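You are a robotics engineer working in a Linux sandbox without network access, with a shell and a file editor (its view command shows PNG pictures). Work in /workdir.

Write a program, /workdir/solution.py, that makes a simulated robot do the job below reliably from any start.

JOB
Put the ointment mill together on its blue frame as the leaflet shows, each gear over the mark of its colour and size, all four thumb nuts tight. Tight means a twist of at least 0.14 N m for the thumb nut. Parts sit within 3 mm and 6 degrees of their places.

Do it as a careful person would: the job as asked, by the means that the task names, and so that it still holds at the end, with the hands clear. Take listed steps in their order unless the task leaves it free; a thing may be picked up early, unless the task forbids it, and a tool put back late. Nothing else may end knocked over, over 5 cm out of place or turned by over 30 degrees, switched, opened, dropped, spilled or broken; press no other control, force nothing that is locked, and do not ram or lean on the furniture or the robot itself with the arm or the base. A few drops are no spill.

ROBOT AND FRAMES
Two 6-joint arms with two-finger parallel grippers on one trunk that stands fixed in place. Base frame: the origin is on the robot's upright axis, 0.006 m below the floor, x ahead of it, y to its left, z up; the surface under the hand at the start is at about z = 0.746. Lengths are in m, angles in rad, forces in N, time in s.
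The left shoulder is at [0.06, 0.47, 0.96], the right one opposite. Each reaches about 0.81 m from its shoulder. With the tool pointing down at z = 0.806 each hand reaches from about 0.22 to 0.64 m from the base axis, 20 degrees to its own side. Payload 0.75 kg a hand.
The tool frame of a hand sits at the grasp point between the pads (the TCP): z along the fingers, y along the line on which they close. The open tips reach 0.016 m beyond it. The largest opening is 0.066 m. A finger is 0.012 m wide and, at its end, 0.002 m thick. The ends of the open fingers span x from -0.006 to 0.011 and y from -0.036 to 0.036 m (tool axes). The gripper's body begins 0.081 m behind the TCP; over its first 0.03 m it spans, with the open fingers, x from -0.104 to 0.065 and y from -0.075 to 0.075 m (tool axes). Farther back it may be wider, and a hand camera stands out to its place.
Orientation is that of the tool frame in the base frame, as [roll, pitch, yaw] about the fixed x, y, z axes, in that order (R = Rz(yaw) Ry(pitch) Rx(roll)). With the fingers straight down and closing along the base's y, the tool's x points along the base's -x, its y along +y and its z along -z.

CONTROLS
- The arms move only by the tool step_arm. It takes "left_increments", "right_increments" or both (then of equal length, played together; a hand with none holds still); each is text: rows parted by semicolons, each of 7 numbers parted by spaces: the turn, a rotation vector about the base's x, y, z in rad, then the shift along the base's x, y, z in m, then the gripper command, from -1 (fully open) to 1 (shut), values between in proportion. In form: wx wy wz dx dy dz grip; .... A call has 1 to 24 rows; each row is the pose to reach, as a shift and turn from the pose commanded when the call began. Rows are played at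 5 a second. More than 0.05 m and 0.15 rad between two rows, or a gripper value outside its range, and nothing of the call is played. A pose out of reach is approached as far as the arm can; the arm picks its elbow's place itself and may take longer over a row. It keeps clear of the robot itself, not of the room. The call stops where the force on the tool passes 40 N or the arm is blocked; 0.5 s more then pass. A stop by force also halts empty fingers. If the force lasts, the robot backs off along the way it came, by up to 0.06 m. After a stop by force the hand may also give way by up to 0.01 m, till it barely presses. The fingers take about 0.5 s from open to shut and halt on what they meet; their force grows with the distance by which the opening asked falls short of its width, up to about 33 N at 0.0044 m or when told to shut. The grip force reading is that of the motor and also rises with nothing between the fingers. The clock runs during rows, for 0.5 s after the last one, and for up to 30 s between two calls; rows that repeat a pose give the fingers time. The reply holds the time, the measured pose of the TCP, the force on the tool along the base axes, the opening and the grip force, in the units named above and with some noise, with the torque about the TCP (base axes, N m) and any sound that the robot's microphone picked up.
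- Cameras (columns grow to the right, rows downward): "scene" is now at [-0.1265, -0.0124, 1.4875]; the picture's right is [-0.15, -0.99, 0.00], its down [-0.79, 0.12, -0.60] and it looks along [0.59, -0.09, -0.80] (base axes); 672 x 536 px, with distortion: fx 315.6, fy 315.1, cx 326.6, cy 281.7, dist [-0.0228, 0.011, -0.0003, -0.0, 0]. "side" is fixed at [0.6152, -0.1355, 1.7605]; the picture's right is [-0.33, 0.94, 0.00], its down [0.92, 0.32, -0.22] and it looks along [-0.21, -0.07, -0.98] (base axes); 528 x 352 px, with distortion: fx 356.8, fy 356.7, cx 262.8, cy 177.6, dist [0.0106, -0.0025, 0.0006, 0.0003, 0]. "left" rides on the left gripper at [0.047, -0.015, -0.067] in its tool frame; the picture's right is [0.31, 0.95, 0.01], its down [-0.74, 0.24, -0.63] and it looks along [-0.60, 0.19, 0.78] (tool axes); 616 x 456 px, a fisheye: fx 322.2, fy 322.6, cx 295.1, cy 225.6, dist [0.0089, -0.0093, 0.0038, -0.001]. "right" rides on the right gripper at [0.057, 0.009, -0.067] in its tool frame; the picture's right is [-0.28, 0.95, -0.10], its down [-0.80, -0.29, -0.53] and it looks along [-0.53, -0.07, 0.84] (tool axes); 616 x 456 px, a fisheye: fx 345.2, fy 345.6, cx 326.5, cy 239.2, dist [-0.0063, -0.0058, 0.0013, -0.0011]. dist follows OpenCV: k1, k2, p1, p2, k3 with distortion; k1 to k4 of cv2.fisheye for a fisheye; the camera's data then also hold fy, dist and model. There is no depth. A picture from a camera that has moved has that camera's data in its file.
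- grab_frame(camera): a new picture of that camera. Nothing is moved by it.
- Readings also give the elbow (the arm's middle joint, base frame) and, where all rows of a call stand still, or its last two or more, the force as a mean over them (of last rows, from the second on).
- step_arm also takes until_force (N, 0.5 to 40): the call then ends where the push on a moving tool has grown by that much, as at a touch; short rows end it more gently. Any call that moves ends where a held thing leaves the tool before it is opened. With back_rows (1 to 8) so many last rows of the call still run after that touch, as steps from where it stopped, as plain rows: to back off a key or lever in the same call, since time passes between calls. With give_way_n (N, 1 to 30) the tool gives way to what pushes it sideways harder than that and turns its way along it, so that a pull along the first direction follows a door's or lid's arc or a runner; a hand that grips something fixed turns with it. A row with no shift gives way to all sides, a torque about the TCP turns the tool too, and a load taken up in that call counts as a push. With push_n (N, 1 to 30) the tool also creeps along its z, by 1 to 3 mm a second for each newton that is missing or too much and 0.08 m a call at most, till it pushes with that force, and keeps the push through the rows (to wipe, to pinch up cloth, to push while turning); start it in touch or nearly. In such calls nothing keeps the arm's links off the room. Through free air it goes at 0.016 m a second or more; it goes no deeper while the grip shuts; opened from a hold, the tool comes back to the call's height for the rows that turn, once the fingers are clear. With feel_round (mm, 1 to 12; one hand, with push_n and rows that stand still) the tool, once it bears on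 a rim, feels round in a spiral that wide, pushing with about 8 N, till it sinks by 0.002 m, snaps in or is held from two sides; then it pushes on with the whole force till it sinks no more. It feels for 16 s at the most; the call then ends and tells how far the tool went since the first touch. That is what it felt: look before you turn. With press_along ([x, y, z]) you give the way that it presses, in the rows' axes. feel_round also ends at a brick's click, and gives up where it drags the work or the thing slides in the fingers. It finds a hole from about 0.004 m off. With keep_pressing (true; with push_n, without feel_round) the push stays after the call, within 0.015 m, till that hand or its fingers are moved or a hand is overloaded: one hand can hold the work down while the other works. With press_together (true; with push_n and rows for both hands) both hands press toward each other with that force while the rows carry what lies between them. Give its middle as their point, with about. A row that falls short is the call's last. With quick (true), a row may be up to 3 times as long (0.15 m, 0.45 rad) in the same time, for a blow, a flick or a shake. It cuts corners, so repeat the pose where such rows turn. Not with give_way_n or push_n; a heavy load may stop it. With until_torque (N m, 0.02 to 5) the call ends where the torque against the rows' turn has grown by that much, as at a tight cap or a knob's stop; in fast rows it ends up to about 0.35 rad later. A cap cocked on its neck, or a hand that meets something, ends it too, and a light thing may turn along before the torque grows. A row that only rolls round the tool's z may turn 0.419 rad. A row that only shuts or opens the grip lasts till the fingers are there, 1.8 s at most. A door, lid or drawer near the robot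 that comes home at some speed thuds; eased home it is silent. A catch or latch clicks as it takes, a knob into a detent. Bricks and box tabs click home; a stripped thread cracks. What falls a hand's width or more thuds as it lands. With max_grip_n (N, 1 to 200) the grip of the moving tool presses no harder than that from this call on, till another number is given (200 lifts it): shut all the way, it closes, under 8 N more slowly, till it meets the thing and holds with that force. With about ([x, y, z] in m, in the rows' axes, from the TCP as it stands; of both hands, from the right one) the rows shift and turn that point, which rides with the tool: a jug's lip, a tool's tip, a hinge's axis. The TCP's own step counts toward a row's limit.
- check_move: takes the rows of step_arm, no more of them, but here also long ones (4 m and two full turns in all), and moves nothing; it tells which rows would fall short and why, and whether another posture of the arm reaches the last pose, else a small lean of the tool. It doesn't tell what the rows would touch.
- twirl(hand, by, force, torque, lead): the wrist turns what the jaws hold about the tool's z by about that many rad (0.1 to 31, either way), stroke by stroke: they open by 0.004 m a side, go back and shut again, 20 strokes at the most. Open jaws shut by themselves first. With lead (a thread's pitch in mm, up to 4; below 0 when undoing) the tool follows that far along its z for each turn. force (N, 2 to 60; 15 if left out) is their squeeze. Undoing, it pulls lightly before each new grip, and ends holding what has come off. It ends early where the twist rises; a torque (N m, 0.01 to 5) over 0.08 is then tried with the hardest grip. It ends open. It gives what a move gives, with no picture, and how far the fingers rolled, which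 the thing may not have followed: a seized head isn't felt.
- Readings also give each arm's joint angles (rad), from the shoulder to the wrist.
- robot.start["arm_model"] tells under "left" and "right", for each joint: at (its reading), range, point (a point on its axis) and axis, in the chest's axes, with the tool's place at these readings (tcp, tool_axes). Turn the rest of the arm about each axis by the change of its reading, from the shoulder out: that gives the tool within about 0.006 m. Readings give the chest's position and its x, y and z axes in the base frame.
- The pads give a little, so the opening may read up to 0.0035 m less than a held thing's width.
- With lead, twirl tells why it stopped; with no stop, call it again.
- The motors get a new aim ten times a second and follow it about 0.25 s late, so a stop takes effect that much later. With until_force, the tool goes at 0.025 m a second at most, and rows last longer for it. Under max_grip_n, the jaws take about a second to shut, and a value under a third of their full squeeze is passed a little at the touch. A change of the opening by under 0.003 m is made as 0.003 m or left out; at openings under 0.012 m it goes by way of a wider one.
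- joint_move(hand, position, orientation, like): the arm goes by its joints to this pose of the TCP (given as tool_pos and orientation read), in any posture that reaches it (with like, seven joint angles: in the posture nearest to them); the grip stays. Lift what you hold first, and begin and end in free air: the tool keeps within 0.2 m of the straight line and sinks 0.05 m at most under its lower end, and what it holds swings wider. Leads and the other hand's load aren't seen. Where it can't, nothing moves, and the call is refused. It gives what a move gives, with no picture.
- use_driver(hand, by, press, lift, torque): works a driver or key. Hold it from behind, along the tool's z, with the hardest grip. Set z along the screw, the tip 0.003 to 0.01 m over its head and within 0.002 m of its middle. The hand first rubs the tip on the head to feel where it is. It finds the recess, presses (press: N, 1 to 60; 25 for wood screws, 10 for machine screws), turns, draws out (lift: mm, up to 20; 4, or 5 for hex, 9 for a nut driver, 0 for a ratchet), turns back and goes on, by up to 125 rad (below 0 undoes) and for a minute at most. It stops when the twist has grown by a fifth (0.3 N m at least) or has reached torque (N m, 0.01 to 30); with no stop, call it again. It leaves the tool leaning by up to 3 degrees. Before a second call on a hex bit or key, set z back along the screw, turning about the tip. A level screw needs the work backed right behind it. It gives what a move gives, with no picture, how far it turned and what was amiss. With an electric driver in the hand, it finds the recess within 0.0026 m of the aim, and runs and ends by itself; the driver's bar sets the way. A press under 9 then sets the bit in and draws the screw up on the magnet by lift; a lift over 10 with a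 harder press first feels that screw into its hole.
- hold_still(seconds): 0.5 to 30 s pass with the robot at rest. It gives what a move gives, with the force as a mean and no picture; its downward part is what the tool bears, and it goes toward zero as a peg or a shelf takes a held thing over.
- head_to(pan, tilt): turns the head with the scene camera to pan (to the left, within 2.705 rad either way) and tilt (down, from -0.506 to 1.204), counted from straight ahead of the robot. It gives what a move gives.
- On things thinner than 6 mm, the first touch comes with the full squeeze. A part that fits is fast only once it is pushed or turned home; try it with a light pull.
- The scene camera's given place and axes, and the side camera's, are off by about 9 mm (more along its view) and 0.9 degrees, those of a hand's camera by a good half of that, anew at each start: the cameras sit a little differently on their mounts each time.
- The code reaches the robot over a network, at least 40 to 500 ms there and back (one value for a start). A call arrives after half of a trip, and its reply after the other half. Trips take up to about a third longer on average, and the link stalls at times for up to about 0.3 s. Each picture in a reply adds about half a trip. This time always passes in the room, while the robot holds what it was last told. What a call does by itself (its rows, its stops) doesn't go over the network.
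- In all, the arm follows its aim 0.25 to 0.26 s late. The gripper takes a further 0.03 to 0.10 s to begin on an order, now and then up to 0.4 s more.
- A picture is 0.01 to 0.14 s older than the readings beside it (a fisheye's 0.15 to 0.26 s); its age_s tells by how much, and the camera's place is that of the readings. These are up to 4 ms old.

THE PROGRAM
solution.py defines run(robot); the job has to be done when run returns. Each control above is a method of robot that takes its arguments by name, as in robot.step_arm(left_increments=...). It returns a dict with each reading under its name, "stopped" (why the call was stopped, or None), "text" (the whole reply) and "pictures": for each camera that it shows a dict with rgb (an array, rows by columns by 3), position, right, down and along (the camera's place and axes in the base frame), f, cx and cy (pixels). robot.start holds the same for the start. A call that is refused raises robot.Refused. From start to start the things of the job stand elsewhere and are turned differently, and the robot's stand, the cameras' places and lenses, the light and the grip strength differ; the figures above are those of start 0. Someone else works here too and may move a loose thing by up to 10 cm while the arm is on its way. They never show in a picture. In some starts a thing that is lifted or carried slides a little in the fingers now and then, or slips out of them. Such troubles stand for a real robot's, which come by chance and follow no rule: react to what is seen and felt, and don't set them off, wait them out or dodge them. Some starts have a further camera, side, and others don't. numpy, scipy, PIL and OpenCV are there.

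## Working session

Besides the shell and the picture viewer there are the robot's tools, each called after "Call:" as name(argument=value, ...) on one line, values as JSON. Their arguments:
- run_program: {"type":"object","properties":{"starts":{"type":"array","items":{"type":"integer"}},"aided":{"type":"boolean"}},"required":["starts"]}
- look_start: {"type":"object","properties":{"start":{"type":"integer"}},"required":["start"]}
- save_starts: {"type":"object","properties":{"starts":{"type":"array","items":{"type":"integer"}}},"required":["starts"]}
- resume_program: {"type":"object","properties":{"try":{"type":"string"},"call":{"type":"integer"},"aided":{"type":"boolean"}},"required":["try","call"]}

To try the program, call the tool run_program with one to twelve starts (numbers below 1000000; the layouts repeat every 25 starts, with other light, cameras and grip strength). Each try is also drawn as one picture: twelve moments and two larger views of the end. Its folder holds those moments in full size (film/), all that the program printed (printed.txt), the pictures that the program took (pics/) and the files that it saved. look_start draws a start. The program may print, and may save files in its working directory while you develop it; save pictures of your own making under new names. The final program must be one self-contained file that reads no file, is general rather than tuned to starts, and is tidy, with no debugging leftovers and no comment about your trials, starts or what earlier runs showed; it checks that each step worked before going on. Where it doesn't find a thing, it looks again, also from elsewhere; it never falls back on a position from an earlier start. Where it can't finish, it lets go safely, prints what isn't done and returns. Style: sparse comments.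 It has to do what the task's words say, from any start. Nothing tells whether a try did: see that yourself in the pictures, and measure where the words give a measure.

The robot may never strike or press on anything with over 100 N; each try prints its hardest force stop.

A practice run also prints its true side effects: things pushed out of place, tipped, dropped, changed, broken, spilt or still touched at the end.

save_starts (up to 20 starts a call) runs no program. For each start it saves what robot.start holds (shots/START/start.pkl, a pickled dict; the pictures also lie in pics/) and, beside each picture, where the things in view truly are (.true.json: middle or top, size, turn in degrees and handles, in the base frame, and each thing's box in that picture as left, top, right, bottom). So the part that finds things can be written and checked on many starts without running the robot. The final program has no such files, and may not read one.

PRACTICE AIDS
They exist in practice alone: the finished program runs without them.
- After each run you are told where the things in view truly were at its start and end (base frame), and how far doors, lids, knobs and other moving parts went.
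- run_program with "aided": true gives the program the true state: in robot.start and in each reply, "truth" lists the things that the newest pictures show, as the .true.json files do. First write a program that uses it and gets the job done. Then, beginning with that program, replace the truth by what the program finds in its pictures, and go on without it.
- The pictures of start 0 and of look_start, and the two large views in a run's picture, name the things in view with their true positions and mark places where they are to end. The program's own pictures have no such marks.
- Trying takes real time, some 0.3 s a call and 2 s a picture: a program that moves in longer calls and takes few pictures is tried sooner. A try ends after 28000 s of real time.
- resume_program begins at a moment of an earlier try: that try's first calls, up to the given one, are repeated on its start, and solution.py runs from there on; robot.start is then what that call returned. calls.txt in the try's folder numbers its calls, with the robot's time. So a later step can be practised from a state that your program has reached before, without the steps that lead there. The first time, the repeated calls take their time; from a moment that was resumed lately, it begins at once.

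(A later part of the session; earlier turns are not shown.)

```bash
cd /workdir && cat src/g_arm.py
```

```text
# ---------------------------------------------------------------- the arms

UPPER_ARM, FOREARM, WRIST = 0.3059, 0.3, 0.2
JOINTS = ((EZ, 0), (EY, UPPER_ARM), (EY, FOREARM), (EZ, 0), (EY, WRIST), (EZ, 0))
LOWEST = np.array([-2.0, -0.9, 0.16, -2.2, 0.1, -2.95])
HIGHEST = np.array([2.0, 1.405, 2.6, 2.2, 2.14, 2.95])
STIFFNESS, DRAG = 220, 7.5
DOWN = np.diag([-1.0, 1.0, -1.0])
WIDEST = 0.066
PLAY = np.array([2, 13, 4, 2, 1.5, 2]) / 1000
RISING, RISING_LOADED = np.array([[0, -33, -12, 0, 0, 0], [0, -1.3, -0.8, 0, 0, 0]]) / 1000
SCATTER = np.array([1, 2, 4.5, 2.2, 3.5, 2.5]) / 1000
CARE = np.array([1, 1, 0.5, 0.04, 0.04, 0.06])
JOINT_SETS = np.array(list(itertools.product((0, 1), repeat=6)))


def links(shoulder, q):
    """The pose at the end of each link."""
    poses = [pose(shoulder)]
    for (axis, length), angle in zip(JOINTS, q):
        R = rot(axis * angle)
        poses.append(poses[-1] @ pose(R[:, 2] * length, R))
    return poses


def joints_for(shoulder, T, least_bend=0.0):
    """The joint angles for a pose, or for the nearest one at that height where the arm is too short."""
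    wrist = T[:3, 3] - WRIST * T[:3, 2] - shoulder
    longest = UPPER_ARM ** 2 + FOREARM ** 2 + 2 * UPPER_ARM * FOREARM * np.cos(least_bend)
    wrist[:2] = capped(wrist[:2], np.sqrt(max(longest - wrist[2] ** 2, 1e-4)))
    elbow = np.arccos(np.clip((wrist @ wrist - UPPER_ARM ** 2 - FOREARM ** 2) / (2 * UPPER_ARM * FOREARM), -1, 1))
    azimuth = np.arctan2(wrist[1], wrist[0])
    lift = np.arctan2(np.hypot(*wrist[:2]), wrist[2])
    lift -= np.arctan2(FOREARM * np.sin(elbow), UPPER_ARM + FOREARM * np.cos(elbow))
    M = (rot(EZ * azimuth) @ rot(EY * (lift + elbow))).T @ T[:3, :3]
    return np.array([azimuth, lift, elbow, np.arctan2(M[1, 2], M[0, 2]), np.arccos(np.clip(M[2, 2], -1, 1)),
                     np.arctan2(M[2, 1], -M[2, 0])])


def flipped(q):
    """The other posture of the wrist for the same pose."""
    return np.r_[q[:3], wrap(q[3] + np.pi), -q[4], wrap(q[5] + np.pi)]


class Posture:
    """Where the tool truly is at given joint readings, by the arm's estimated errors."""

    SPREAD = np.r_[[0.012] * 3, [0.04] * 3, [0.008] * 2, [0.005] * 2, [4 * MM] * 3, [0.002] * 2]

    def __init__(self, arm, q):
        self.arm, self.q = arm, q

    @staticmethod
    def bending(q):
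        """How the joints' zero errors and their sag under gravity enter the angles."""
        load = np.zeros((6, 4))
        level, upright = np.sin(q[1] + q[2]), np.cos(q[1] + q[2])
        load[1, 0] = 0.6 * np.sin(q[1]) + 0.4 * level - 0.8
        load[2, 1] = level - 0.9
        load[3, 2] = level * np.sin(q[3]) * np.sin(q[4])
        load[4, 3] = level * np.cos(q[3]) * np.cos(q[4]) + upright * np.sin(q[4])
        return np.c_[np.eye(6), load]

    def links(self):
        return links(self.arm.shoulder, self.q + self.bending(self.q) @ self.arm.errors.value[:10])

    @property
    def T(self):
        return self.arm.footing() @ self.links()[-1]

    def joint_twists(self):
        return np.array([twist_matrix(T)[:, 3:] @ axis for T, (axis, _) in zip(self.links(), JOINTS)]).T

    def twists(self):
        footing = twist_matrix(pose(self.arm.shoulder))[:, :5]
        return [(self.arm.errors, np.c_[self.joint_twists() @ self.bending(self.q), footing])]

    def slack(self):
        """How far the hand may still be from that, in its own axes."""
        joints = np.linalg.solve(twist_matrix(self.T), self.joint_twists()) * np.repeat([0.001, 0.002], 3)
        return np.c_[joints, np.diag(np.repeat([0.2 * MM, 0.0005], 3))]


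class Arm:
    """One arm: its readings, its estimated errors and its moves."""

    def __init__(self, rig, name):
        self.rig, self.name = rig, name
        self.side = 1 if name == "left" else -1
        self.shoulder = np.array([0.06, 0.47 * self.side, 0.96])
        self.parking = pose((0.33, 0.45 * self.side, 1.06), DOWN)
        self.errors = Numbers(np.zeros(len(Posture.SPREAD)))
        self.hand, self.q = Node(None, np.eye(4)), np.zeros(6)
        self.grip, self.width, self.load, self.endwise = WIDEST, 0.0, None, False
        self.other, self.view = None, None
        self.read(rig.robot.start)
        self.aim, self.adrift, self.bias, self.taken_up = self.q, True, np.zeros(6), np.zeros(6)
        self.mount = Offset(inv(self.hand.T) @ camera_pose(rig.picture(name, rig.robot.start)))
        rig.belief.start(self.errors, Posture.SPREAD)
        rig.belief.start(self.mount, [4 * MM] * 3 + [0.4 * DEG] * 3)

    def read(self, reply):
        def value(key):
            return np.array(reply[f"{self.name}_{key}"], float)

        R = Rotation.from_euler("xyz", value("orientation")).as_matrix()
        q = joints_for(self.shoulder, pose(value("tool_pos"), R))
        self.opening, self.angles = float(value("opening")), value("joint angles")
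        self.force, self.twist = value("wrist_force"), value("ft_torque")[2]
        q = flipped(q) if self.angles[5] < 0 else q
        if norm(q - self.q) > 1e-4:
            keep, self.q = np.exp(-2 * norm(q - self.q)), q
            self.hand.parent = Posture(self, q)
            slack = self.hand.parent.slack() * (2 if self.load else 1)
            self.hand.offset = self.rig.belief.pass_on(self.hand.offset, keep, slack)

    def bodies(self):
        """The fingers, the palm and the forearm as they stand now."""
        hand = Node(self.hand.parent, self.hand.offset)
        return [*(Body("finger", FINGERS[side], hand, pose(EY * side * self.opening / 2)) for side in (-1, 1)),
                Body("palm", PALM, hand, np.eye(4)), Body("forearm", LINK, None, links(self.shoulder, self.q)[3])]

    def footing(self):
        errors = self.errors.value
        return shifted(turned(np.eye(4), np.r_[errors[13:], 0], self.shoulder), errors[10:13])

    def pose_at(self, q):
        return Posture(self, q).T @ self.hand.offset.value

    @property
    def aimed(self):
        return self.pose_at(self.aim)

    def solve(self, T, bend=LOWEST[2]):
        errors = self.errors.value[:10]
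        true = joints_for(self.shoulder, inv(self.footing()) @ T @ inv(self.hand.offset.value), bend + errors[2])
        return wrap(true - Posture.bending(true - Posture.bending(true) @ errors) @ errors)

    def give(self, T):
        """How far a newton moves the hand up or down at this pose."""
        return norm(T[:2, 3] - self.shoulder[:2]) ** 2 / STIFFNESS

    def sag(self, T):
        """How far the rising hand trails its aim."""
        return (DRAG + (self.load.kind.weight if self.load else 0)) * self.give(T) + 2 * MM

    @staticmethod
    def room(q):
        """How far the joints are from their limits."""
        return min((q - LOWEST).min(), (HIGHEST - q).min())

    def rows(self, postures):
        """The text for step_arm that leads through these joint postures."""
        start, turn, rows = links(self.shoulder, self.aim)[-1], np.zeros(3), []
        for q in postures:
            step = gap(links(self.shoulder, q)[-1], start)
            turn = min(step[3:], step[3:] - 2 * np.pi * unit(step[3:]), key=lambda vector: norm(vector - turn))
            rows.append(" ".join(f"{x:.5f}" for x in np.r_[turn, step[:3], 1 - 2 * self.grip / WIDEST]))
        return ";".join(rows)

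    def moved(self, postures, stopped):
        """Each joint trails its aim by a bias, and by as much of its play as the move has taken up."""
        for q in postures:
            self.aim, self.taken_up = q, np.clip(self.taken_up + q - self.aim, -PLAY, PLAY)
        if stopped:
            self.aim, self.adrift = self.q, True
        else:
            self.bias = self.aim - self.q - self.taken_up

    def follow(self, waypoints, pace=0.04):
        """Goes through the postures at `pace` metres a row; false where the move was stopped."""
        postures, shares = [self.aim], np.linspace(0, 1, 13)
        for q in np.clip(waypoints, LOWEST - 0.02, HIGHEST + 0.02):
            way = postures[-1] + shares[:, None] * (q - postures[-1])
            poses = [links(self.shoulder, between)[-1] for between in way]
            steps = np.array([gap(B, A) for A, B in zip(poses, poses[1:])])
            # A nearly straight elbow has to go slowly, or its friction reads as a blow.
            elbow = abs(np.diff(way[:, 1:3], axis=0)).sum(1) / (4 * pace * np.maximum(way[1:, 2], 0.55) ** 3)
            rows = np.max([norm(steps[:, :3]) / pace, norm(steps[:, 3:]) / 0.135, elbow + 1e-9], 0).cumsum()
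            chosen = np.interp(np.linspace(0, rows[-1], int(rows[-1]) + 2)[1:], np.r_[0, rows], shares)
            postures += [way[0] + share * (q - way[0]) for share in chosen]
        return all(self.rig.play({self: postures[i:i + 24]}) for i in range(1, len(postures), 24))

    def roll(self, angle):
        """Turns the last joint alone, to this angle."""
        angles = np.linspace(self.aim[5], angle, int(abs(angle - self.aim[5]) / 0.405) + 2)[1:]
        if not self.rig.play({self: [np.r_[self.aim[:5], a] for a in angles]}):
            raise Trouble(f"the {self.name} hand was stopped while it turned")

    def anchor(self):
        """At first, and after a stop, the commanded pose is known only roughly; a move by the joints sets it anew."""
        T, before = links(self.shoulder, self.aim)[-1], self.q
        with contextlib.suppress(Trouble):
            self.rig.call("joint_move", hand=self.name, position=T[:3, 3].tolist(), like=self.angles.tolist(),
                          orientation=Rotation.from_matrix(T[:3, :3]).as_euler("xyz").tolist())
            self.adrift, self.taken_up = False, np.clip(self.taken_up + 3 * (self.q - before), -PLAY, PLAY)
            self.moved([], False)

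    def way(self, shift, turn=(0, 0, 0), about=None, pace=0.012):
        """Postures that move the aim along a straight line."""
        start = self.aimed
        end = shifted(turned(start, turn, start[:3, 3] if about is None else about), shift)
        return [self.solve(T) for T in line(start, end, pace)]

    def way_out(self, T):
        """The steepest way up from around a standing part; from a toppled one, the way along the fingers."""
        return -T[:3, 2] if self.endwise else unit(EZ - T[2, 1] * T[:3, 1])

    def glide(self, shift, pace=0.01):
        return self.follow(self.way(shift, pace=pace))

    def rise(self, shift):
        """A straight move upward, aimed ahead by as much as the rising joints trail."""
        trail = RISING + RISING_LOADED * (self.load.kind.weight if self.load else 0)
        return self.follow([self.solve(T) + trail for T in line(self.hand.T, shifted(self.hand.T, shift), 0.009)], 0.012)

    def steer(self, step, about):
        """A small move. Each joint that turns adds scatter, so only those turn that are worth it."""
        slopes = CARE[:, None] * np.linalg.solve(twist_matrix(pose(about)), self.hand.parent.joint_twists())
        wanted = slopes @ wrap(self.solve(shifted(turned(self.hand.T, step[3:], about), step[:3])) - self.q)
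        changes = np.linalg.pinv(slopes * JOINT_SETS[:, None]) @ wanted * JOINT_SETS
        costs = norm(changes @ slopes.T - wanted) ** 2 + JOINT_SETS @ (0.55 * SCATTER * norm(slopes.T)) ** 2
        change = changes[np.argmin(costs + 1e-4 * norm(changes) ** 2)]
        goal, bias, taken_up = self.q + change, self.bias, np.sign(change) * PLAY
        free = self.follow([self.q + bias + 0.7 * taken_up, goal + bias + taken_up], 0.02)
        if free:
            self.bias, self.taken_up = bias + 0.4 * (goal - self.q), taken_up
        return free

    def settle(self, rider, target, within, tries=7):
        """Steers a pose that rides on the hand to the target."""
        bias = self.bias
        for _ in range(tries):
            error = gap(target, rider.T)
            if (norm(error[:2]) < within and abs(error[2]) < within + 0.9 * MM
                    and norm(error[3:5]) < within / 0.06 + 0.012 and abs(error[5]) < within / 0.06):
                return True
            if not self.steer(error, rider.T[:3, 3]) or abs(self.bias - bias)[[0, 1, 2, 4]].max() > 0.04:
                self.bias = bias
                raise Trouble(f"the {self.name} hand can't get to its place")
        return False

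    def ease(self):
        """In free air the aim can lie no farther from the readings than friction allows."""
        step = gap(self.aimed, self.hand.T)
        if norm(step[:2]) > 0.02 or not -0.01 < step[2] < self.sag(self.hand.T) + 0.016 or norm(step[3:]) > 0.09:
            self.aim, self.adrift = self.solve(shifted(self.hand.T, EZ * 6 * MM)), True
            self.anchor()
            return False
        return True

    def relax(self):
        self.steer(np.zeros(6), self.hand.T[:3, 3])

        self.grip = opening
        self.rig.play({self: [self.aim] * 2})

    @property
    def holding(self):
        return self.grip == 0 and max(self.width - 8 * MM, 0.25 * self.width) < self.opening < self.width + 5 * MM


class Rig:
    """The robot's controls and cameras."""

    def __init__(self, robot, belief):
        self.robot, self.belief, self.head, self.still = robot, belief, None, True
        self.arms, self.stand = [Arm(self, name) for name in HANDS], Body("stand", STAND, None, np.eye(4))
        self.arms[0].other, self.arms[1].other = self.arms[::-1]

    def call(self, control, **arguments):
        try:
            reply = getattr(self.robot, control)(**arguments)
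        except self.robot.Refused as refusal:
            raise Trouble(f"{control} was refused: {refusal}") from refusal
        self.still = control == "hold_still"
        for arm in self.arms:
            arm.read(reply)
        return reply

    def play(self, moves):
        """One call of step_arm through some postures for each arm; false where it was stopped."""
        stopped = self.call("step_arm", **{f"{arm.name}_increments": arm.rows(way) for arm, way in moves.items()})["stopped"]
        for arm, way in moves.items():
            arm.moved(way, stopped)
        return not stopped

    def picture(self, camera, reply=None):
        if reply is None or camera not in reply["pictures"]:
            if not self.still:
                self.call("hold_still", seconds=0.5)
            reply = self.robot.grab_frame(camera=camera)
        return reply["pictures"][camera]

    def look(self, arm):
        picture = self.picture(arm.name)
        fingers = arm.bodies()[:2]
        arm.view = View(picture, Node(fingers[0].parent, arm.mount), fingers + arm.other.bodies() + [self.stand])
        return arm.view

    def turn_head(self, pan, tilt):
        self.call("head_to", pan=pan, tilt=tilt)
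        self.head = None

    def overview(self):
        picture = self.picture("scene")
        self.head = self.head or Node(None, camera_pose(picture))
        return View(picture, self.head, [body for arm in self.arms for body in arm.bodies()] + [self.stand])
```

```bash
cd /workdir && cat dev/env.py dev/refind.py dev/mk.sh; ls dev; ls | tail -30
```

```text
import os; os.environ['OMP_NUM_THREADS']=os.environ['OPENBLAS_NUM_THREADS']='1'
exec(open('/workdir/dev/off.py').read()); exec(compile(open('/workdir/dev/wrap.py').read(),'/workdir/dev/wrap.py','exec'))
def ld(pat):
    r=undump(sorted(glob.glob('/workdir/runs/'+pat))[0]); D.job=r[0] if isinstance(r,tuple) else r; return r
if not os.environ.get('V'): D.out=open(os.devnull,'w')
# offline: redo the first search after a loss.  refind.py RUN/st/NNNN kind
exec(open('/workdir/dev/env.py').read())
for pat in sys.argv[1:]:
    job,a,k=ld(pat+'_find.pkl'); w=job.world; w.__dict__.setdefault('last_seen',{}); kind,views,reg=a[:3]; t=time.time()
    D.truth=sum((pickle.load(open(v.meta['file'][:-4]+'.truth','rb')) for v in views),[])
    before=w.parts[:]; w.review(views,np.mean(reg,1)); print(pat,'forgot',[p.name for p in before if p not in w.parts])
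    ft=w.fallen_trials
    def f(*a):
        r=ft(*a); print(*['   %.2f %s'%(s,true_of(Part(a[0],w,T))) for s,T in r],sep='\n'); return r
    w.fallen_trials=f
    for kd in filter(job.missing,KIT):
        for p in w.find(kd,views,reg,job.missing(kd),True): print(' found',p.name,true_of(p))
    for p in w.loose(kind):
        S=w.seat_pose([s for k,s in STEPS if k is kind][0]); print(' ',told(p.T),told(job.plan.best_carry(p,[S])),told(job.plan.relay(p,S,np.inf)))
    print('cpu',round(time.time()-t))
#!/bin/sh
cd /workdir; cat src/*.py dev/wrap.py dev/$1.py > solution.py; python3 -m pyflakes solution.py 2>/dev/null | head; python3 -m py_compile solution.py
an1.py
an2.py
an3.py
base0.py
cal.py
cams0.pkl
e1.py
e2.py
e3.py
e4.py
e5.py
ed.py
env.py
fake.py
fakefall.py
feas.py
fell.py
fellv.py
fing.py
fit.pkl
fitm.py
ins.py
kin0.py
lay.py
lg.sh
lifts.py
mk.sh
models_p.py
mont.py
mounts.pkl
mv.sh
nutlift.py
nutsink.py
off.py
par.json
pk.py
plot.py
refind.py
refinds.py
s1.py
s2.py
s3.py
s4.py
slides.py
strokes.py
surv.py
survstat.py
t1.py
tr.sh
tri.py
twists.py
wrap.py
__pycache__
dev
old
pics
runs
shots
solution.py
src
start0
tmp
```

```bash
cd /workdir && cat dev/wrap.py dev/off.py dev/s1.py dev/s4.py; cat dev/nutsink.py dev/nutlift.py
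```

```text
# ======== development wrapper: logging, overlays, checkpoints
import pickle, time, os, re, io, traceback, functools
np.set_printoptions(precision=1, suppress=True, linewidth=220)
_G = globals()
class D:
    n = 0; t = 0.0; depth = 0; truth = {}; job = None; out = None; pending = []; live = False; shares = []
def _names():
    N = {k: v for k, v in _G.items() if isinstance(v, (Shape, Kind)) or (isinstance(v, type) and v.__module__ == Shape.__module__)}
    N.update({k + '.shape': v.shape for k, v in list(N.items()) if isinstance(v, Kind)}); N.update({'F%d' % k: v for k, v in FINGERS.items()})
    return N
def dump(obj, f):
    ids = {id(v): k for k, v in _names().items()}
    class P(pickle.Pickler):
        def persistent_id(s, o): return 'robot' if isinstance(o, Proxy) else ids.get(id(o))
    with open(f, 'wb') as h: P(h).dump(obj)
def undump(f, robot=None):
    N = _names(); N['robot'] = robot
    class U(pickle.Unpickler):
        def persistent_load(s, k): return N[k]
    return U(open(f, 'rb')).load()
_vi = View.__init__
def _vinit(s, picture, camera, blockers=()):
    _vi(s, picture, camera, blockers); s.meta = {k: v for k, v in picture.items() if k != 'rgb'}
    if D.live: D.pending.append(s)
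def _vset(s, d):
    _vi(s, dict(d['meta'], rgb=cv2.imread(d['meta']['file'])[:, :, ::-1]), Node(None, d['T'])); s.__dict__.update(d)
def _vcopy(s):
    v = object.__new__(View); v.__dict__.update(s.__dict__); return v
View.__init__ = _vinit; View.__setstate__ = _vset; View.__copy__ = _vcopy
View.__getstate__ = lambda s: {k: getattr(s, k) for k in ('meta', 'camera', 'blockers', 'T')}
def L(*a):
    line_ = '%4d %5.0f ' % (D.n, D.t) + ' ' * D.depth + ' '.join(('%.2f' % x if isinstance(x, float) else str(x)) for x in a)
    if D.out: D.out.write(line_ + '\n'); D.out.flush()
    else: print(line_)
class Proxy:
    def __init__(s, r): s.r = r; s.start = r.start; s.Refused = r.Refused
    def __getattr__(s, name):
        def f(**kw):
            D.n += 1; rep = getattr(s.r, name)(**kw); D.t = rep.get('time_s', D.t)
            extra = ' | '.join(l for l in rep.get('text', '').split('\n') if l and not re.match(r'(left|right|chest|head|time_s|stops so far)[_ :]', l))[:300]
            if extra and name != 'grab_frame': L('!!', name, extra)
            if name == 'grab_frame':
                p = rep['pictures'][kw['camera']]; p['file'] = os.path.abspath('raw/%04d_%s.png' % (D.n, kw['camera']))
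                cv2.imwrite(p['file'], np.ascontiguousarray(p['rgb'][:, :, ::-1])); D.truth = rep.get('truth', []); pickle.dump(D.truth, open(p['file'][:-4] + '.truth', 'wb'))
            else:
                D.calls.write('%d %s %s\n' % (D.n, name, ' '.join('%s %s F%s tz%.2f q6 %.2f o%.1f/%.0f' % (h[0], np.array(rep[h + '_tool_pos']) * 1e3, np.array(rep[h + '_wrist_force']), rep[h + '_ft_torque'][2], rep[h + '_joint angles'][6], rep[h + '_opening'] * 1e3, rep[h + '_finger_force']) for h in HANDS if h + '_increments' in kw or kw.get('hand') == h) + ' '.join(' d%s' % (np.array(v.split(';')[-1].split(), float) * 1e3) for k, v in kw.items() if 'incr' in k))); D.calls.flush()
            return rep
        return f
def draw(v, bodies, sc=1.5):
    v.refresh(); al = list(bodies) + v.blockers
    im = cv2.resize(v.rgb[:, :, ::-1], None, fx=sc, fy=sc, interpolation=cv2.INTER_CUBIC); im = (255 * (im / 255.) ** 0.75).astype(np.uint8)
    for b in list(bodies) + v.blockers[:2]:
        col = (0, 255, 0) if any(a.load is b for a in D.job.arms) else (255, 0, 255)
        for p in v.project(v.edges(b.solid(), [o.solid() for o in al if o is not b])[0]):
            cv2.circle(im, tuple(np.rint(((p + .5) * sc - .5) * 8).astype(int).tolist()), 6, col, -1, cv2.LINE_AA, 3)
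    return im[::-1, ::-1].copy() if v.fisheye else im
def flush():
    for v in D.pending:
        if D.job.world.frame: cv2.imwrite(v.meta['file'].replace('raw/', 'ov/').replace('.png', '.jpg'), draw(v, D.job.world.bodies))
    D.pending = []
def told(x):
    if isinstance(x, Carry): return '<%s c%.1f lean%.0f drop%.0f>' % (x.arm.name, x.cost, np.arccos(np.clip(-x.grasp.R[2, 2], -1, 1)) / DEG, x.drop * 1e3)
    if isinstance(x, (Arm, Body, Kind)): return x.name
    if isinstance(x, np.ndarray) and x.shape == (4, 4): return '%s@%.0f' % (x[:3, 3] * 1e3, yaw_of(x) / DEG)
    if isinstance(x, (float, np.floating)): return '%.4f' % x
    if isinstance(x, (bool, np.bool_, int, str, Exception)) or x is None: return str(x)
    if isinstance(x, (list, tuple)) and len(x) < 5: return '(' + ','.join(told(y) for y in x) + ')'
    return '.'
def trace(cls, name, enter=True, after=None, save=False, ov=False):
    if not hasattr(cls, name): return
    f = getattr(cls, name)
    @functools.wraps(f)
    def g(s, *a, **k):
        if enter: L(name, *[told(x) for x in a])
        if save and D.live: dump((D.job, a, k), 'st/%04d_%s.pkl' % (D.n, name))
        ctx = after(s, *a, **k) if after else None
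        if ctx: next(ctx)
        D.depth += 1; t = time.process_time()
        try: r = f(s, *a, **k)
        except Trouble as e:
            if not hasattr(e, 'told'): L('TROUBLE', name, e); e.told = 1
            raise
        finally:
            D.depth -= 1
            if ov and D.live: flush()
        if ctx: L('=' + name, *ctx.send(r))
        if time.process_time() - t > 6 and cls in (Planner, World): L('slow', name, time.process_time() - t)
        return r
    setattr(cls, name, g)
def mmdeg(e): return np.r_[e[:3] * 1e3, e[3:] / DEG]
def true_of(part):
    C = [o for o in D.truth if o['name'].endswith(part.name)]
    if not C: return ''
    m = part.solid().middle; o = min(C, key=lambda o: norm(m - o['centre'])); return 'vs truth %s yaw %.0f/%.0f tilt %.0f/%s' % ((m - o['centre']) * 1e3, yaw_of(part.T) / DEG, o['yaw'], tilt_of(part.T) / DEG, o['tilt'])
def a_settle(s, rider, target, *a, **k):
    n = D.n; r = yield; yield r, D.n - n, mmdeg(gap(rider.T, target)), 'b', np.rint(s.bias * 1e3).astype(int), 'q3 %.2f' % s.q[2]
def a_track(s, part, views, *a, **k):
    T = inv(views[0].camera.T) @ part.T; D.shares = []; r = yield; C = views[0].camera.T
    yield part.name, float(r), D.shares, 'moved', mmdeg(gap(part.T, C @ T)), true_of(part)
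def a_mill(s, views, *a, **k):
    F = s.world.frame; T = [inv(v.camera.T) @ F.T @ pose((0, .03, .08)) for v in views]; D.shares = []; r = yield
    yield r, D.shares, *[mmdeg(gap(F.T @ pose((0, .03, .08)), v.camera.T @ t)) for v, t in zip(views, T)], true_of(F)
_sink = Handler.sink
def _sink2(arm, target, *a):
    n = D.n; r = _sink(arm, target, *a); L('=sink', D.n - n, mmdeg(gap(arm.load.T, target)), 'Fz', arm.force[2]); return r
Handler.sink = staticmethod(_sink2)
def a_ret(s, *a, **k):
    r = yield; yield [told(x) for x in a[:1]] + [told(r)]
def a_travel(s, arm, goal):
    r = yield; yield arm.name, told(goal), mmdeg(gap(arm.hand.T, goal))
def a_grip(s, opening):
    r = yield; yield s.name, opening * 1e3, s.opening * 1e3
def a_find(s, kind, *a, **k):
    r = yield; yield [kind.name] + [true_of(p) or told(p.T) for p in r]
_fit, _ps = fit, paint_share
def fit(*a, **k):
    r = _fit(*a, **k); D.shares.append('%.2f/%d' % r); return r
def paint_share(*a, **k):
    r = _ps(*a, **k); D.shares.append('p%.2f' % r); return r
_mf = Handler.misfit
def _misfit(part, target):
    r = _mf(part, target); L('misfit', part.name, float(r), mmdeg(gap(inv(target) @ part.T, np.eye(4)))); return r
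Handler.misfit = staticmethod(_misfit)
trace(Arm, 'settle', False, a_settle); trace(Arm, 'set_grip', False, a_grip); trace(World, 'track', False, a_track, save=True); trace(World, 'find', False, a_find, save=True)
trace(Worker, 'follow_mill', False, a_mill, save=True); trace(Worker, 'travel', False, a_travel)
def a_follow(s, base, bodies, views, *a):
    T = base.T; D.shares = []; r = yield; yield base.name, r, D.shares, mmdeg(gap(base.T, T))
_fo = Worker.follow; trace(Worker, 'follow', False, a_follow); _fo2 = Worker.follow; Worker.follow = lambda s, b, *a: (_fo if b is s.world.frame else _fo2)(s, b, *a)
trace(Worker, 'calibrate', save=True); trace(Worker, 'follow_load', False, ov=True)
for n_ in ('best_carry', 'ferry', 'relay', 'vantage', 'frame_track'): trace(Planner, n_, False, a_ret, save=True)
for n_ in 'survey search_table reach_for pick insert screw_down regain regain_frame let_go withdraw release set_down fit_in slide put_aside bring_rollers return_cradle bring_frame install recover tighten shift_cradle draw_cradle inspect'.split(): trace(Assembly, n_, ov=True)
trace(Assembly, 'sight', False, ov=True)
def checkpoint(job, tag):
    job.rig.call('hold_still', seconds=0.5); dump(job, 'ck_%04d_%s.pkl' % (D.n, tag)); L('CHECKPOINT', tag)
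_run = _G.get('run')
_ai, _ap = Assembly.__init__, Assembly.persist
def _ainit(s, robot): D.job = s; _ai(s, robot)
def _persist(s, step, *a, **k):
    n = D.n; r = _ap(s, step, *a, **k)
    if D.live and D.n > n: dump(s, 'ck_%04d_%s.pkl' % (D.n, step.__name__ + (str(STEPS.index(a)) if a else '')))
    return r
Assembly.__init__, Assembly.persist = _ainit, _persist
def run(robot):
    for d in ('raw', 'ov', 'st'): os.makedirs(d, exist_ok=True)
    D.out, D.calls, D.live = open('log.txt', 'w'), open('moves.txt', 'w'), True; D.truth = robot.start.get('truth', [])
    D.start = int(re.findall(r'start(\d+)', os.getcwd())[-1]); t0 = time.time()
    try: scenario(Proxy(robot))
    except Exception: s = traceback.format_exc(); L(s); print(s[-90:])
    try: flush(); dump(D.job, 'end.pkl')
    except Exception: pass
    print('calls', D.n, 'wall', round(time.time() - t0), 'cpu', round(time.process_time()), 'MB', __import__('resource').getrusage(0).ru_maxrss // 1024)
def resume(robot, pat):
    import glob
    f = sorted(glob.glob('/workdir/runs/' + pat))[0]; D.job = job = undump(f, robot); D.n = int(re.findall(r'ck_(\d+)', f)[0]); return job
import sys,pickle,glob,time,os
for f in sorted(glob.glob('/workdir/src/*.py')): exec(compile(open(f).read(),f,'exec'))
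sys.path.insert(0,'/workdir/dev'); from mont import mont; from lay import things
np.set_printoptions(precision=2,suppress=True,linewidth=200)
def overlay(v,bodies,sc=1,focus=None,pad=15,size=None,others=(),flip=True):
    v.refresh(); al=list(dict.fromkeys(list(bodies)+list(others)+v.blockers))
    P=[v.project(v.edges(b.solid(),[o.solid() for o in al if o is not b])[0]) for b in bodies]+[np.zeros((0,2))]
    x0,y0,x1,y1=0,0,*v.size
    if focus is not None:
        q=v.project(focus.solid().world(focus.shape.corners)); x0,y0=np.clip(q.min(0)-pad,0,v.size-20).astype(int); x1,y1=np.clip(q.max(0)+pad,20,v.size).astype(int)
    if size: sc=min(size[0]/(x1-x0),size[1]/(y1-y0))
    im=cv2.resize(v.rgb[y0:y1,x0:x1,::-1],None,fx=sc,fy=sc,interpolation=cv2.INTER_CUBIC)
    im=(255*(im/255.)**0.8).astype(np.uint8)
    for p in np.vstack(P): cv2.circle(im,tuple(np.rint(((p-[x0,y0]+.5)*sc-.5)*8).astype(int).tolist()),9 if sc>1.3 else 4,(255,0,255),-1,cv2.LINE_AA,3)
    return im[::-1,::-1].copy() if flip and v.fisheye else im
def unpack(p):
    p=dict(p); p['rgb']=cv2.imdecode(p['rgb'],1); return p
SH={'mill frame':frame_shape(),'drive roller':roller_shape(12.9,22.7),'feed roller':roller_shape(24.2,0),'outlet roller':roller_shape(0,14.2),'clamp bar':bar_shape(),'gear guard':guard_shape(),'hopper':hopper_shape(),'outlet chute':chute_shape(),'catch pot':pot_shape(),'thumb nut':nut_shape()}
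def truthT(o,S):
    sh=SH[o['name']]; m=sh.middle.copy()
    if 'roller' in o['name']: m=np.array({'d':(0,0,4),'f':(-7.5,0,3.5),'o':(7.5,0,6)}[o['name'][0]])*MM
    return flat_pose(*o['centre'],o['yaw']*DEG)@pose(-m*S)
def scenario(robot):
    _run(robot)
def scenario(robot):
    """dev only: the whole job, but some parts are let fall after their first lift, to practise the recovery"""
    job = Assembly(robot); w = job.world; rng = np.random.default_rng(D.start)
    todo = [[GUARD, BAR, DRIVE], [GUARD, POT, BAR], [CHUTE, FEED, HOPPER], [OUTLET, GUARD, NUT]][D.start % 4]
    fit_in = Assembly.fit_in
    def tossing(s, part, seat):
        if part.kind in todo:
            todo.remove(part.kind); arm = part.carry.arm
            arm.follow(arm.way(np.r_[rng.normal(0, .008, 2), rng.uniform(.03, .06)], np.r_[rng.normal(0, .16, 2), 0], pace=0.02), 0.025)
            arm.set_grip(min(WIDEST, arm.width + 0.008)); job.back_off(arm); arm.set_grip(0); L('TOSSED', part.name)
            raise Lost(part)
        return fit_in(s, part, seat)
    Assembly.fit_in = tossing
    job.survey(); job.persist(job.bring_rollers); job.persist(job.bring_frame)
    for kind, seat in STEPS:
        try: job.persist(job.complete, kind, seat)
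        except Trouble as e:
            L("GAVE UP", e); print("gave up", e); break
    job.withdraw(); print(list(job.left_undone()))
import re,glob,sys,numpy as np
ok=[];no=[];pe=[]
for d in sorted(glob.glob('/workdir/runs/'+sys.argv[1]+'*')):
    try: log=open(d+'/log.txt').read().split('\n')
    except Exception: continue
    cur=None
    for l in log:
        if re.search(r' insert %s'%sys.argv[2],l): cur=[]
        elif cur is not None:
            m=re.search(r'=sink \d+ \[(.*)\]',l)
            if m: cur.append(float(m[1].split()[2]))
            if ' release ' in l: ok.append(cur[-1]); no+=cur[:-1]; pe.append(len(cur)); cur=None
            elif 'TROUBLE' in l: print(d[-12:],cur,l.split('TROUBLE')[1]); cur=None
print('in',np.percentile(ok,[0,2,10,50,90,98,100]),len(ok)); print('not',sorted(no)); print(np.bincount(pe))
import re,glob,sys,numpy as np
for d in sorted(glob.glob('/workdir/runs/'+sys.argv[1]+'*')):
    try: log=open(d+'/log.txt').read().split('\n')
    except Exception: continue
    cur=None
    for l in log:
        if re.search(r' insert thumb nut',l): cur=[]; n=l.split()[0]; k=0; rel=0
        elif cur is not None:
            m=re.search(r'=sink \d+ \[(.*)\]',l)
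            if m: v=np.array(m[1].split(),float); cur.append('%.1f(%.1f)'%(v[2],np.hypot(*v[:2]))); k+=1
            m=re.search(r'=settle \w+ \d+ \[(.*?)\]',l)
            if m and k: cur.append('^%.1f'%float(m[1].split()[2]))
            m=re.search(r'misfit .*\[(.*?)\]',l)
            if m: cur.append('%s%.1f'%('R' if rel else 'w',float(m[1].split()[2])))
            if ' release ' in l: rel=1
            if 'TROUBLE' in l or ' tighten' in l:
                if k>1 or 'TROUBLE' in l or abs(float(cur[0][:cur[0].index('(')]))>1: print(d.split('/')[-1],n,*cur,'T'*('TROUBLE' in l))
                cur=None
```

```bash
cd /workdir && cat src/f_fit.py src/e_view.py
```

```text
# ---------------------------------------------------------------- fitting bodies to pictures

class Sighting:
    """The edges of one body in one view, and how they move with the unknowns."""

    def __init__(self, belief, root, view, body, others):
        solid = body.solid()
        hiding = [other.solid() for other in others + view.blockers if other is not body]
        points, self.normals, self.weights = view.refresh().edges(solid, hiding)
        self.view, self.pixels = view, view.project(points)
        self.slopes = view.slopes(points, solid.T[:3, 3])
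        self.across = (self.slopes * self.normals[..., None]).sum(1)
        motion = belief.matrix(body.twists()) - belief.matrix(view.camera.twists())
        self.motion = np.vstack([motion, belief.matrix([(body.scale, np.eye(1) / solid.scale)])]) @ root
        middle = points.mean(0) if len(points) else solid.middle
        blur = 0.1 * MM + 0.0005 * norm(middle - view.eye)
        floor = np.zeros((7, 7))
        floor[:6, :6] = twist_matrix(pose(middle)) * np.repeat([blur, blur / body.shape.reach], 3)
        floor[:, 6] = np.r_[solid.T[:3, 3] - middle, 0, 0, 0, 1] * blur / body.shape.reach
        self.floor = floor @ floor.T


def align(sightings, rng):
    """Searches the range that the belief allows for the step that lays the edges on those of the pictures."""
    picks = [rng.permutation(len(s.pixels))[:220] for s in sightings]
    moves = [(s.slopes[p] @ s.motion) for s, p in zip(sightings, picks)]
    stacked = np.concatenate(moves)
    _, sizes, axes = np.linalg.svd(stacked.reshape(-1, stacked.shape[2]), full_matrices=False)
    sizes = sizes / np.sqrt(len(stacked))
    axes, sizes = axes[sizes > 0.7], sizes[sizes > 0.7]
    if not len(sizes) or sizes[0] < 1.5:
        return np.zeros(stacked.shape[2])
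    moves = [m @ axes.T for m in moves]

    def merit(steps, width):
        total = 0
        for s, p, m in zip(sightings, picks, moves):
            cells = s.view.cell(s.pixels[p] + np.einsum("pak,nk->npa", m, steps, optimize=True))
            distances = np.float32(s.view.distances[(bin_of(s.normals[p]), *cells)])
            total = total + 1 / (1 + (distances / width) ** 2) @ s.weights[p]
        return total / len(stacked) - 0.004 * (steps ** 2).sum(1)

    steps = np.vstack([np.zeros(len(sizes)), 1.3 * rng.normal(size=(2500, len(sizes)))])
    for width in np.geomspace(max(2.0, sizes[0] / 4), 1.2, 7):
        best = steps[np.argsort(-merit(steps, width))[:40]]
        scatter = rng.normal(size=(800, len(sizes))) * np.minimum(0.6 * width / sizes, 0.6)
        steps = np.vstack([best, np.tile(best, (20, 1)) + scatter])
    return best[0] @ axes


def match(sightings, moved, span, widths):
    """Least squares on the nearest edges; gives the step, its information and the share of edges that agree."""
    found = [s.view.steps(s.pixels, s.normals, span) for s in sightings]
    own = [np.zeros(7) for _ in sightings]
    for width in np.repeat(widths, 2):
        information, pull, terms, shares = np.eye(len(moved)), -moved, [], []
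        for s, (offsets, strengths), twist in zip(sightings, found, own):
            fits = strengths * np.exp(-0.5 * ((offsets - (s.across @ twist)[:, None]) / width) ** 2)
            weights = s.weights * fits.max(1)
            weighted = s.across.T * weights * 0.3 / width ** 2
            h, c = weighted @ s.across, weighted @ offsets[np.arange(len(fits)), fits.argmax(1)]
            soften = np.linalg.inv(np.eye(7) + h @ s.floor)
            terms.append((soften @ h, soften @ c))
            information = information + s.motion.T @ terms[-1][0] @ s.motion
            pull = pull + s.motion.T @ terms[-1][1]
            shares.append(weights.sum())
        step = np.linalg.solve(information, pull)
        own = [s.motion @ step + s.floor @ (c - h @ s.motion @ step) for s, (h, c) in zip(sightings, terms)]
    return step, information, sum(shares) / sum(s.weights.sum() for s in sightings)


def fit(belief, pairs, others=(), search=True):
    """Updates the belief from (view, body) pairs; gives the share of edges that agree and how many there are."""
    root, moved = belief.root(), np.zeros(len(belief.owners))
    for span, widths in [(0, None)] * search + [(7, (3, 2, 1.4)), (4, (1.4, 1.0))]:
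        sightings = [Sighting(belief, root, view, body, list(others)) for view, body in pairs]
        sightings = [s for s in sightings if s.weights.sum() > 8]
        if not sightings:
            return 0.0, 0.0
        if widths is None:
            step = align(sightings, np.random.default_rng(0))
        else:
            step, information, share = match(sightings, moved, span, widths)
        belief.nudge(root @ step)
        moved = moved + step
    cov = root @ np.linalg.solve(information, root.T)
    belief.cov = (cov + cov.T) / 2
    return share, sum(s.weights.sum() for s in sightings)


def paint_share(views, body, others):
    """How well the colours agree, for the paint that agrees least."""
    solid, hits, counts = body.solid(), np.zeros(len(PAINTS)), np.zeros(len(PAINTS))
    for view in views:
        points, paints = body.shape.surface(solid.local(view.refresh().eye))
        points = solid.world(points)
        seen = view.sees(points, [other.solid() for other in others + view.blockers if other is not body])
        np.add.at(hits, paints, seen * view.paints[(paints, *view.cell(view.project(points)))])
        np.add.at(counts, paints, seen)
    return min(((hits + 2) / (counts + 2))[PAINTS.index(paint)] for paint in body.shape.paints
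               if paint != "steel" or set(body.shape.paints) == {"steel"})


TILE, CELLS = 0.14, 29
OFFSETS = np.array(list(itertools.product(np.linspace(-1, 1, CELLS), repeat=2)))
KNOTS = np.array(list(itertools.product((-1, 0, 1), (-1, 0, 1), (0,))))
BLEND = np.prod([np.where(k == 0, 1 - u * u, u * (u + k) / 2)
                 for u, k in zip(OFFSETS.T[..., None], KNOTS.T)], 0).astype(np.float32)


def tile_merit(view, evidence, solid):
    """How well the picture bears out the solid at each cell of the tile around it."""
    points, normals, weights = view.edges(solid, framed=False)
    every = slice(None, None, len(points) // 70 + 1)
    spots, paints = solid.shape.surface(solid.local(view.eye))
    points = np.vstack([points[every], solid.world(spots[::2])])
    layers = np.r_[bin_of(normals[every]), BINS + paints[::2]]
    weights = np.r_[weights[every] / weights[every].sum(), np.full(len(spots[::2]), 0.35 / len(spots[::2]))]
    knots = view.project(points + KNOTS[:, None] * TILE / 2).astype(np.float32) + np.float32(0.5)
    columns, rows = (np.clip(BLEND @ knots[..., i], 0, int(view.size[i]) - 1).astype(np.int32) for i in (0, 1))
    return np.float32(evidence.take((layers * view.size[1] + rows) * view.size[0] + columns)) @ np.float32(weights)


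def best_first(scored):
    return sorted(scored, key=lambda entry: -entry[0])


def distinct(scored, apart, lever=0.0):
    """The best of the scored poses that lie so far apart; a turn counts as the way of a point at `lever`."""
    kept = []
    for score, T in best_first(scored)[:80]:
        if all(norm(gap(T, known) * np.repeat([1, lever], 3)) > apart for _, known in kept):
            kept.append((score, T))
    return kept


def scan(views, body, rest, region, others):
    """The merits and poses, turned from `rest` about the upright, at which the body shows best on the table."""
    others = [other.solid() for other in others if other is not body]
    hiding = [others + [b.solid() for b in view.refresh().blockers] for view in views]
    arc = 2 * np.pi / (body.shape.folds if abs(rest[2, 2]) > 0.99 else 1)
    count = int(arc * norm(apply(rest, body.shape.corners)[:, :2]).max() / (7 * MM)) + 1
    wanted = [PAINTS.index(paint) for paint in set(body.shape.paints)]
    evidence, peaks = {}, []
    for x, y in itertools.product(*(np.arange(low + TILE / 2, high + TILE / 2 - MM, TILE) for low, high in region)):
        height = apply(rest, body.shape.middle)[2]
        probes = np.c_[OFFSETS[::4] * (TILE / 2 + 0.7 * body.shape.reach) + (x, y), np.full(len(OFFSETS[::4]), height)]
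        seen = [view.sees(probes, solids) for view, solids in zip(views, hiding)]
        worth = [s.mean() ** 2 / max(0.3, norm(view.eye - (x, y, height))) for view, s in zip(views, seen)]
        chosen = [i for i in np.argsort(worth)[::-1][:3] if seen[i].mean() > 0.15]
        shown = [views[i].paints[(slice(None), *views[i].cell(views[i].project(probes[seen[i]])))] for i in chosen]
        if not chosen or np.hstack(shown)[wanted].any(1).mean() < 0.6:
            continue
        for i in chosen:
            if i not in evidence:
                evidence[i] = views[i].evidence(hiding[i], np.clip(0.7 / (views[i].eye[2] - height), 1.2, 4))
        yaws = np.arange(count) * arc / count
        merits = np.array([np.mean([tile_merit(views[i], evidence[i], body.solid(flat_pose(x, y, 0, yaw) @ rest))
                                    for i in chosen], 0) for yaw in yaws])
        best = merits.max(0).reshape(CELLS, CELLS)
        for cell in np.flatnonzero(best == cv2.dilate(best, np.ones((5, 5), np.uint8))):
            T = flat_pose(*(OFFSETS[cell] * TILE / 2 + (x, y)), 0, yaws[merits[:, cell].argmax()]) @ rest
            peaks.append((best.flat[cell], T))
    return distinct(peaks, 0.018)


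# ---------------------------------------------------------------- pictures

BINS = 8
# For each paint, the range of hue, saturation and brightness against the room's white.
COLOURS = (((178, 0.12, 0), (238, 1, 9)), ((36, 0.38, 0.3), (62, 1, 9)), ((-20, 0.35, 0), (20, 1, 9)),
           ((95, 0.25, 0), (160, 1, 9)), ((20, 0.33, 0), (52, 1, 9)), ((-60, 0, 0), (300, 0.22, 0.6)),
           ((-60, 0, 0.6), (300, 0.2, 9)), ((-60, 0, 0), (300, 0.22, 9)))


def camera_pose(picture):
    u, _, vt = np.linalg.svd(np.array([picture["right"], picture["down"], picture["along"]]).T)
    return pose(picture["position"], u @ vt)


def bin_of(normals):
    return np.rint(np.arctan2(normals[..., 1], normals[..., 0]) * BINS / np.pi).astype(int) % BINS


class View:
    """A picture with its lens, its camera and the parts of the robot that block it."""

    def __init__(self, picture, camera, blockers=()):
        self.camera, self.blockers, self.T = camera, list(blockers), camera.T
        self.rgb = np.ascontiguousarray(picture["rgb"], dtype=np.uint8)
        self.size = np.array(self.rgb.shape[1::-1])
        self.focal = np.array([picture["f"], picture.get("fy", picture["f"])])
        self.centre = np.array([picture["cx"], picture["cy"]])
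        self.fisheye = picture.get("model") == "fisheye"
        self.dist = np.r_[picture.get("dist", ()), np.zeros(5)]
        self.image = cv2.GaussianBlur(np.sqrt(self.rgb.astype(np.float32) + 12) * 20, (0, 0), 0.6)
        self.free = np.zeros(self.rgb.shape[:2], np.uint8)
        self.free[3:-3, 3:-3] = 1
        if self.fisheye:
            rows, columns = np.indices(self.free.shape)
            self.free[np.hypot(columns - self.size[0] / 2, rows - self.size[1] / 2) > 0.44 * norm(self.size)] = 0
        self.distances, self.paints = self._edge_distances(), self._paints()

    def _paints(self):
        smooth = cv2.GaussianBlur(self.rgb.astype(np.float32), (0, 0), 1) + 1
        pixels = smooth[::4, ::4].reshape(-1, 3)
        pixels = pixels[pixels.max(1) >= 0.7 * np.percentile(pixels.max(1), 90)]
        paleness = pixels.min(1) / pixels.max(1)
        hsv = cv2.cvtColor(smooth / np.median(pixels[paleness >= min(0.75, np.median(paleness))], 0), cv2.COLOR_RGB2HSV)
        hsv[..., 0] = (hsv[..., 0] + 60) % 360 - 60
        return np.array([cv2.inRange(hsv, np.array(low, float), np.array(high, float)) > 0 for low, high in COLOURS])

    def _edge_distances(self):
        """For each direction, how many pixels it is to the nearest edge that runs that way."""
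        smooth = cv2.GaussianBlur(self.image, (0, 0), 0.6)
        dx, dy = cv2.Sobel(smooth, cv2.CV_32F, 1, 0), cv2.Sobel(smooth, cv2.CV_32F, 0, 1)
        channel = np.hypot(dx, dy).argmax(2)[..., None]
        dx, dy = (np.take_along_axis(d, channel, 2)[..., 0] for d in (dx, dy))
        low = max(14.0, 2.5 * np.percentile(np.hypot(dx, dy), 30))
        edges = cv2.Canny((4 * dx).astype(np.int16), (4 * dy).astype(np.int16), 4 * low, 8 * low, L2gradient=True) > 0
        angle = np.arctan2(dy, dx)
        return np.array([cv2.distanceTransform(np.uint8(~edges | (abs(np.sin(angle - k * np.pi / BINS)) > 0.34)),
                                               cv2.DIST_L2, 3).clip(0, 200) for k in range(BINS)], np.float16)

    def uncovered(self, solids):
        rows, columns = np.mgrid[1:self.size[1]:3, 1:self.size[0]:3]
        far = self.eye + 2 * self.rays(np.c_[columns.ravel(), rows.ravel()])
        mask = cv2.resize(np.uint8(self.sees(far, solids).reshape(rows.shape)), self.size.tolist())
        return cv2.erode(mask * self.free, np.ones((3, 3), np.uint8))

    def evidence(self, solids, width):
        """For each edge direction and each paint, what a pixel says for it where the solids don't explain it."""
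        near = 1 / (1 + (np.float32(self.distances) / np.float32(width)) ** 2)
        edges = [layer - cv2.blur(layer, (int(10 * width) | 1,) * 2) for layer in near]
        return np.float16(np.concatenate([edges, self.paints - np.float32(0.6)]) * self.uncovered(solids))

    def refresh(self):
        self.T = self.camera.T
        return self

    def moved(self, T):
        """The same lens at another pose."""
        view = copy.copy(self)
        view.T = T
        return view

    @property
    def eye(self):
        return self.T[:3, 3]

    def _lens(self, points):
        x, y, z = np.moveaxis(points, -1, 0)
        k = self.dist
        if self.fisheye:
            r = np.maximum(np.hypot(x, y), 1e-9)
            angle = np.arctan2(r, z)
            a2 = np.minimum(angle * angle, 2)
            gain = angle * (1 + a2 * (k[0] + a2 * (k[1] + a2 * (k[2] + a2 * k[3])))) / r
            return np.stack([x * gain, y * gain], -1)
        x, y = x / np.maximum(z, 1e-3), y / np.maximum(z, 1e-3)
        r2 = np.minimum(x * x + y * y, 3)
        gain = 1 + r2 * (k[0] + r2 * (k[1] + r2 * k[4])) + 2 * k[2] * y + 2 * k[3] * x
        return np.stack([x * gain + k[3] * r2, y * gain + k[2] * r2], -1)

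    def project(self, points):
        return self._lens((points - self.eye) @ self.T[:3, :3]) * self.focal + self.centre

    def rays(self, pixels):
        wanted = (np.asarray(pixels, float) - self.centre) / self.focal
        guess = wanted.copy()
        for _ in range(5):
            r = np.maximum(norm(guess), 1e-9)[..., None]
            ray = np.concatenate([guess, r / np.tan(r) if self.fisheye else np.ones_like(r)], -1)
            guess = guess + wanted - self._lens(ray)
        return unit(ray) @ self.T[:3, :3].T

    def cell(self, pixels):
        index = np.clip(np.rint(pixels), 0, self.size - 1).astype(np.intp)
        return index[..., 1], index[..., 0]

    def shows(self, pixels):
        return self.free[self.cell(pixels)] > 0

    def sees(self, points, solids):
        keep = self.shows(self.project(points))
        for solid in solids:
            if keep.any():
                keep[keep] = ~solid.hides(self.eye, points[keep] + 2 * MM * unit(self.eye - points[keep]), 0.3 * MM)
        return keep

    def edges(self, solid, others=(), framed=True):
        """The visible edge points of a solid: places, normals in the picture and weights."""
        points, tangents, weights = solid.shape.outline(solid.local(self.eye))
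        points, tangents = solid.world(points), tangents @ solid.T[:3, :3].T
        spread = norm(np.cross(unit(points - self.eye), tangents))
        keep = (spread > 0.2) & (self.sees(points, others) if framed else True)
        points, tangents = points[keep], tangents[keep]
        along = unit(self.project(points + 1e-4 * tangents) - self.project(points))
        return points, along[:, ::-1] * [-1, 1], (weights * np.minimum(1, 1.5 * spread))[keep]

    def slopes(self, points, origin):
        """Pixels that each point moves for a shift, a turn about the base's origin and a growth from `origin`."""
        pixels = self.project(points)
        g = np.stack([self.project(points + 1e-5 * e) - pixels for e in np.eye(3)], 2) / 1e-5
        return np.concatenate([g, np.cross(points[:, None], g), g @ (points - origin)[..., None]], 2)

    def steps(self, pixels, normals, span, count=4):
        """Offsets and strengths (0 to 1) of the clearest changes of colour along each normal."""
        offsets = np.arange(-span - 1.5, span + 1.6, 0.5)
        line = pixels[:, None] + offsets[:, None] * normals[:, None]
        along = (normals[:, ::-1] * [1, -1])[:, None]
        profile = sum(cv2.remap(self.image, (line + d * along).astype(np.float32), None, cv2.INTER_CUBIC,
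                                borderMode=cv2.BORDER_REPLICATE) for d in (-1.5, -0.5, 0.5, 1.5)) / 4
        change = norm(profile[:, 2:] - profile[:, :-2]) / np.sqrt(3)
        before, here, after = change[:, :-2], change[:, 1:-1], change[:, 2:]
        nearby = cv2.dilate(change, np.ones((1, 11), np.uint8))[:, 1:-1]
        peak = (here > before) & (here >= after) & (here > 0.35 * nearby) & self.shows(line[:, 2:-2])
        place = offsets[2:-2] + 0.25 * (after - before) / np.maximum(2 * here - before - after, 1e-6)
        strength = np.where(peak, here, 0)
        best = np.argsort(-strength, 1)[:, :count]
        strength = np.take_along_axis(strength, best, 1)
        return np.where(strength > 0, np.take_along_axis(place, best, 1), 99), strength ** 2 / (strength ** 2 + 12)
```

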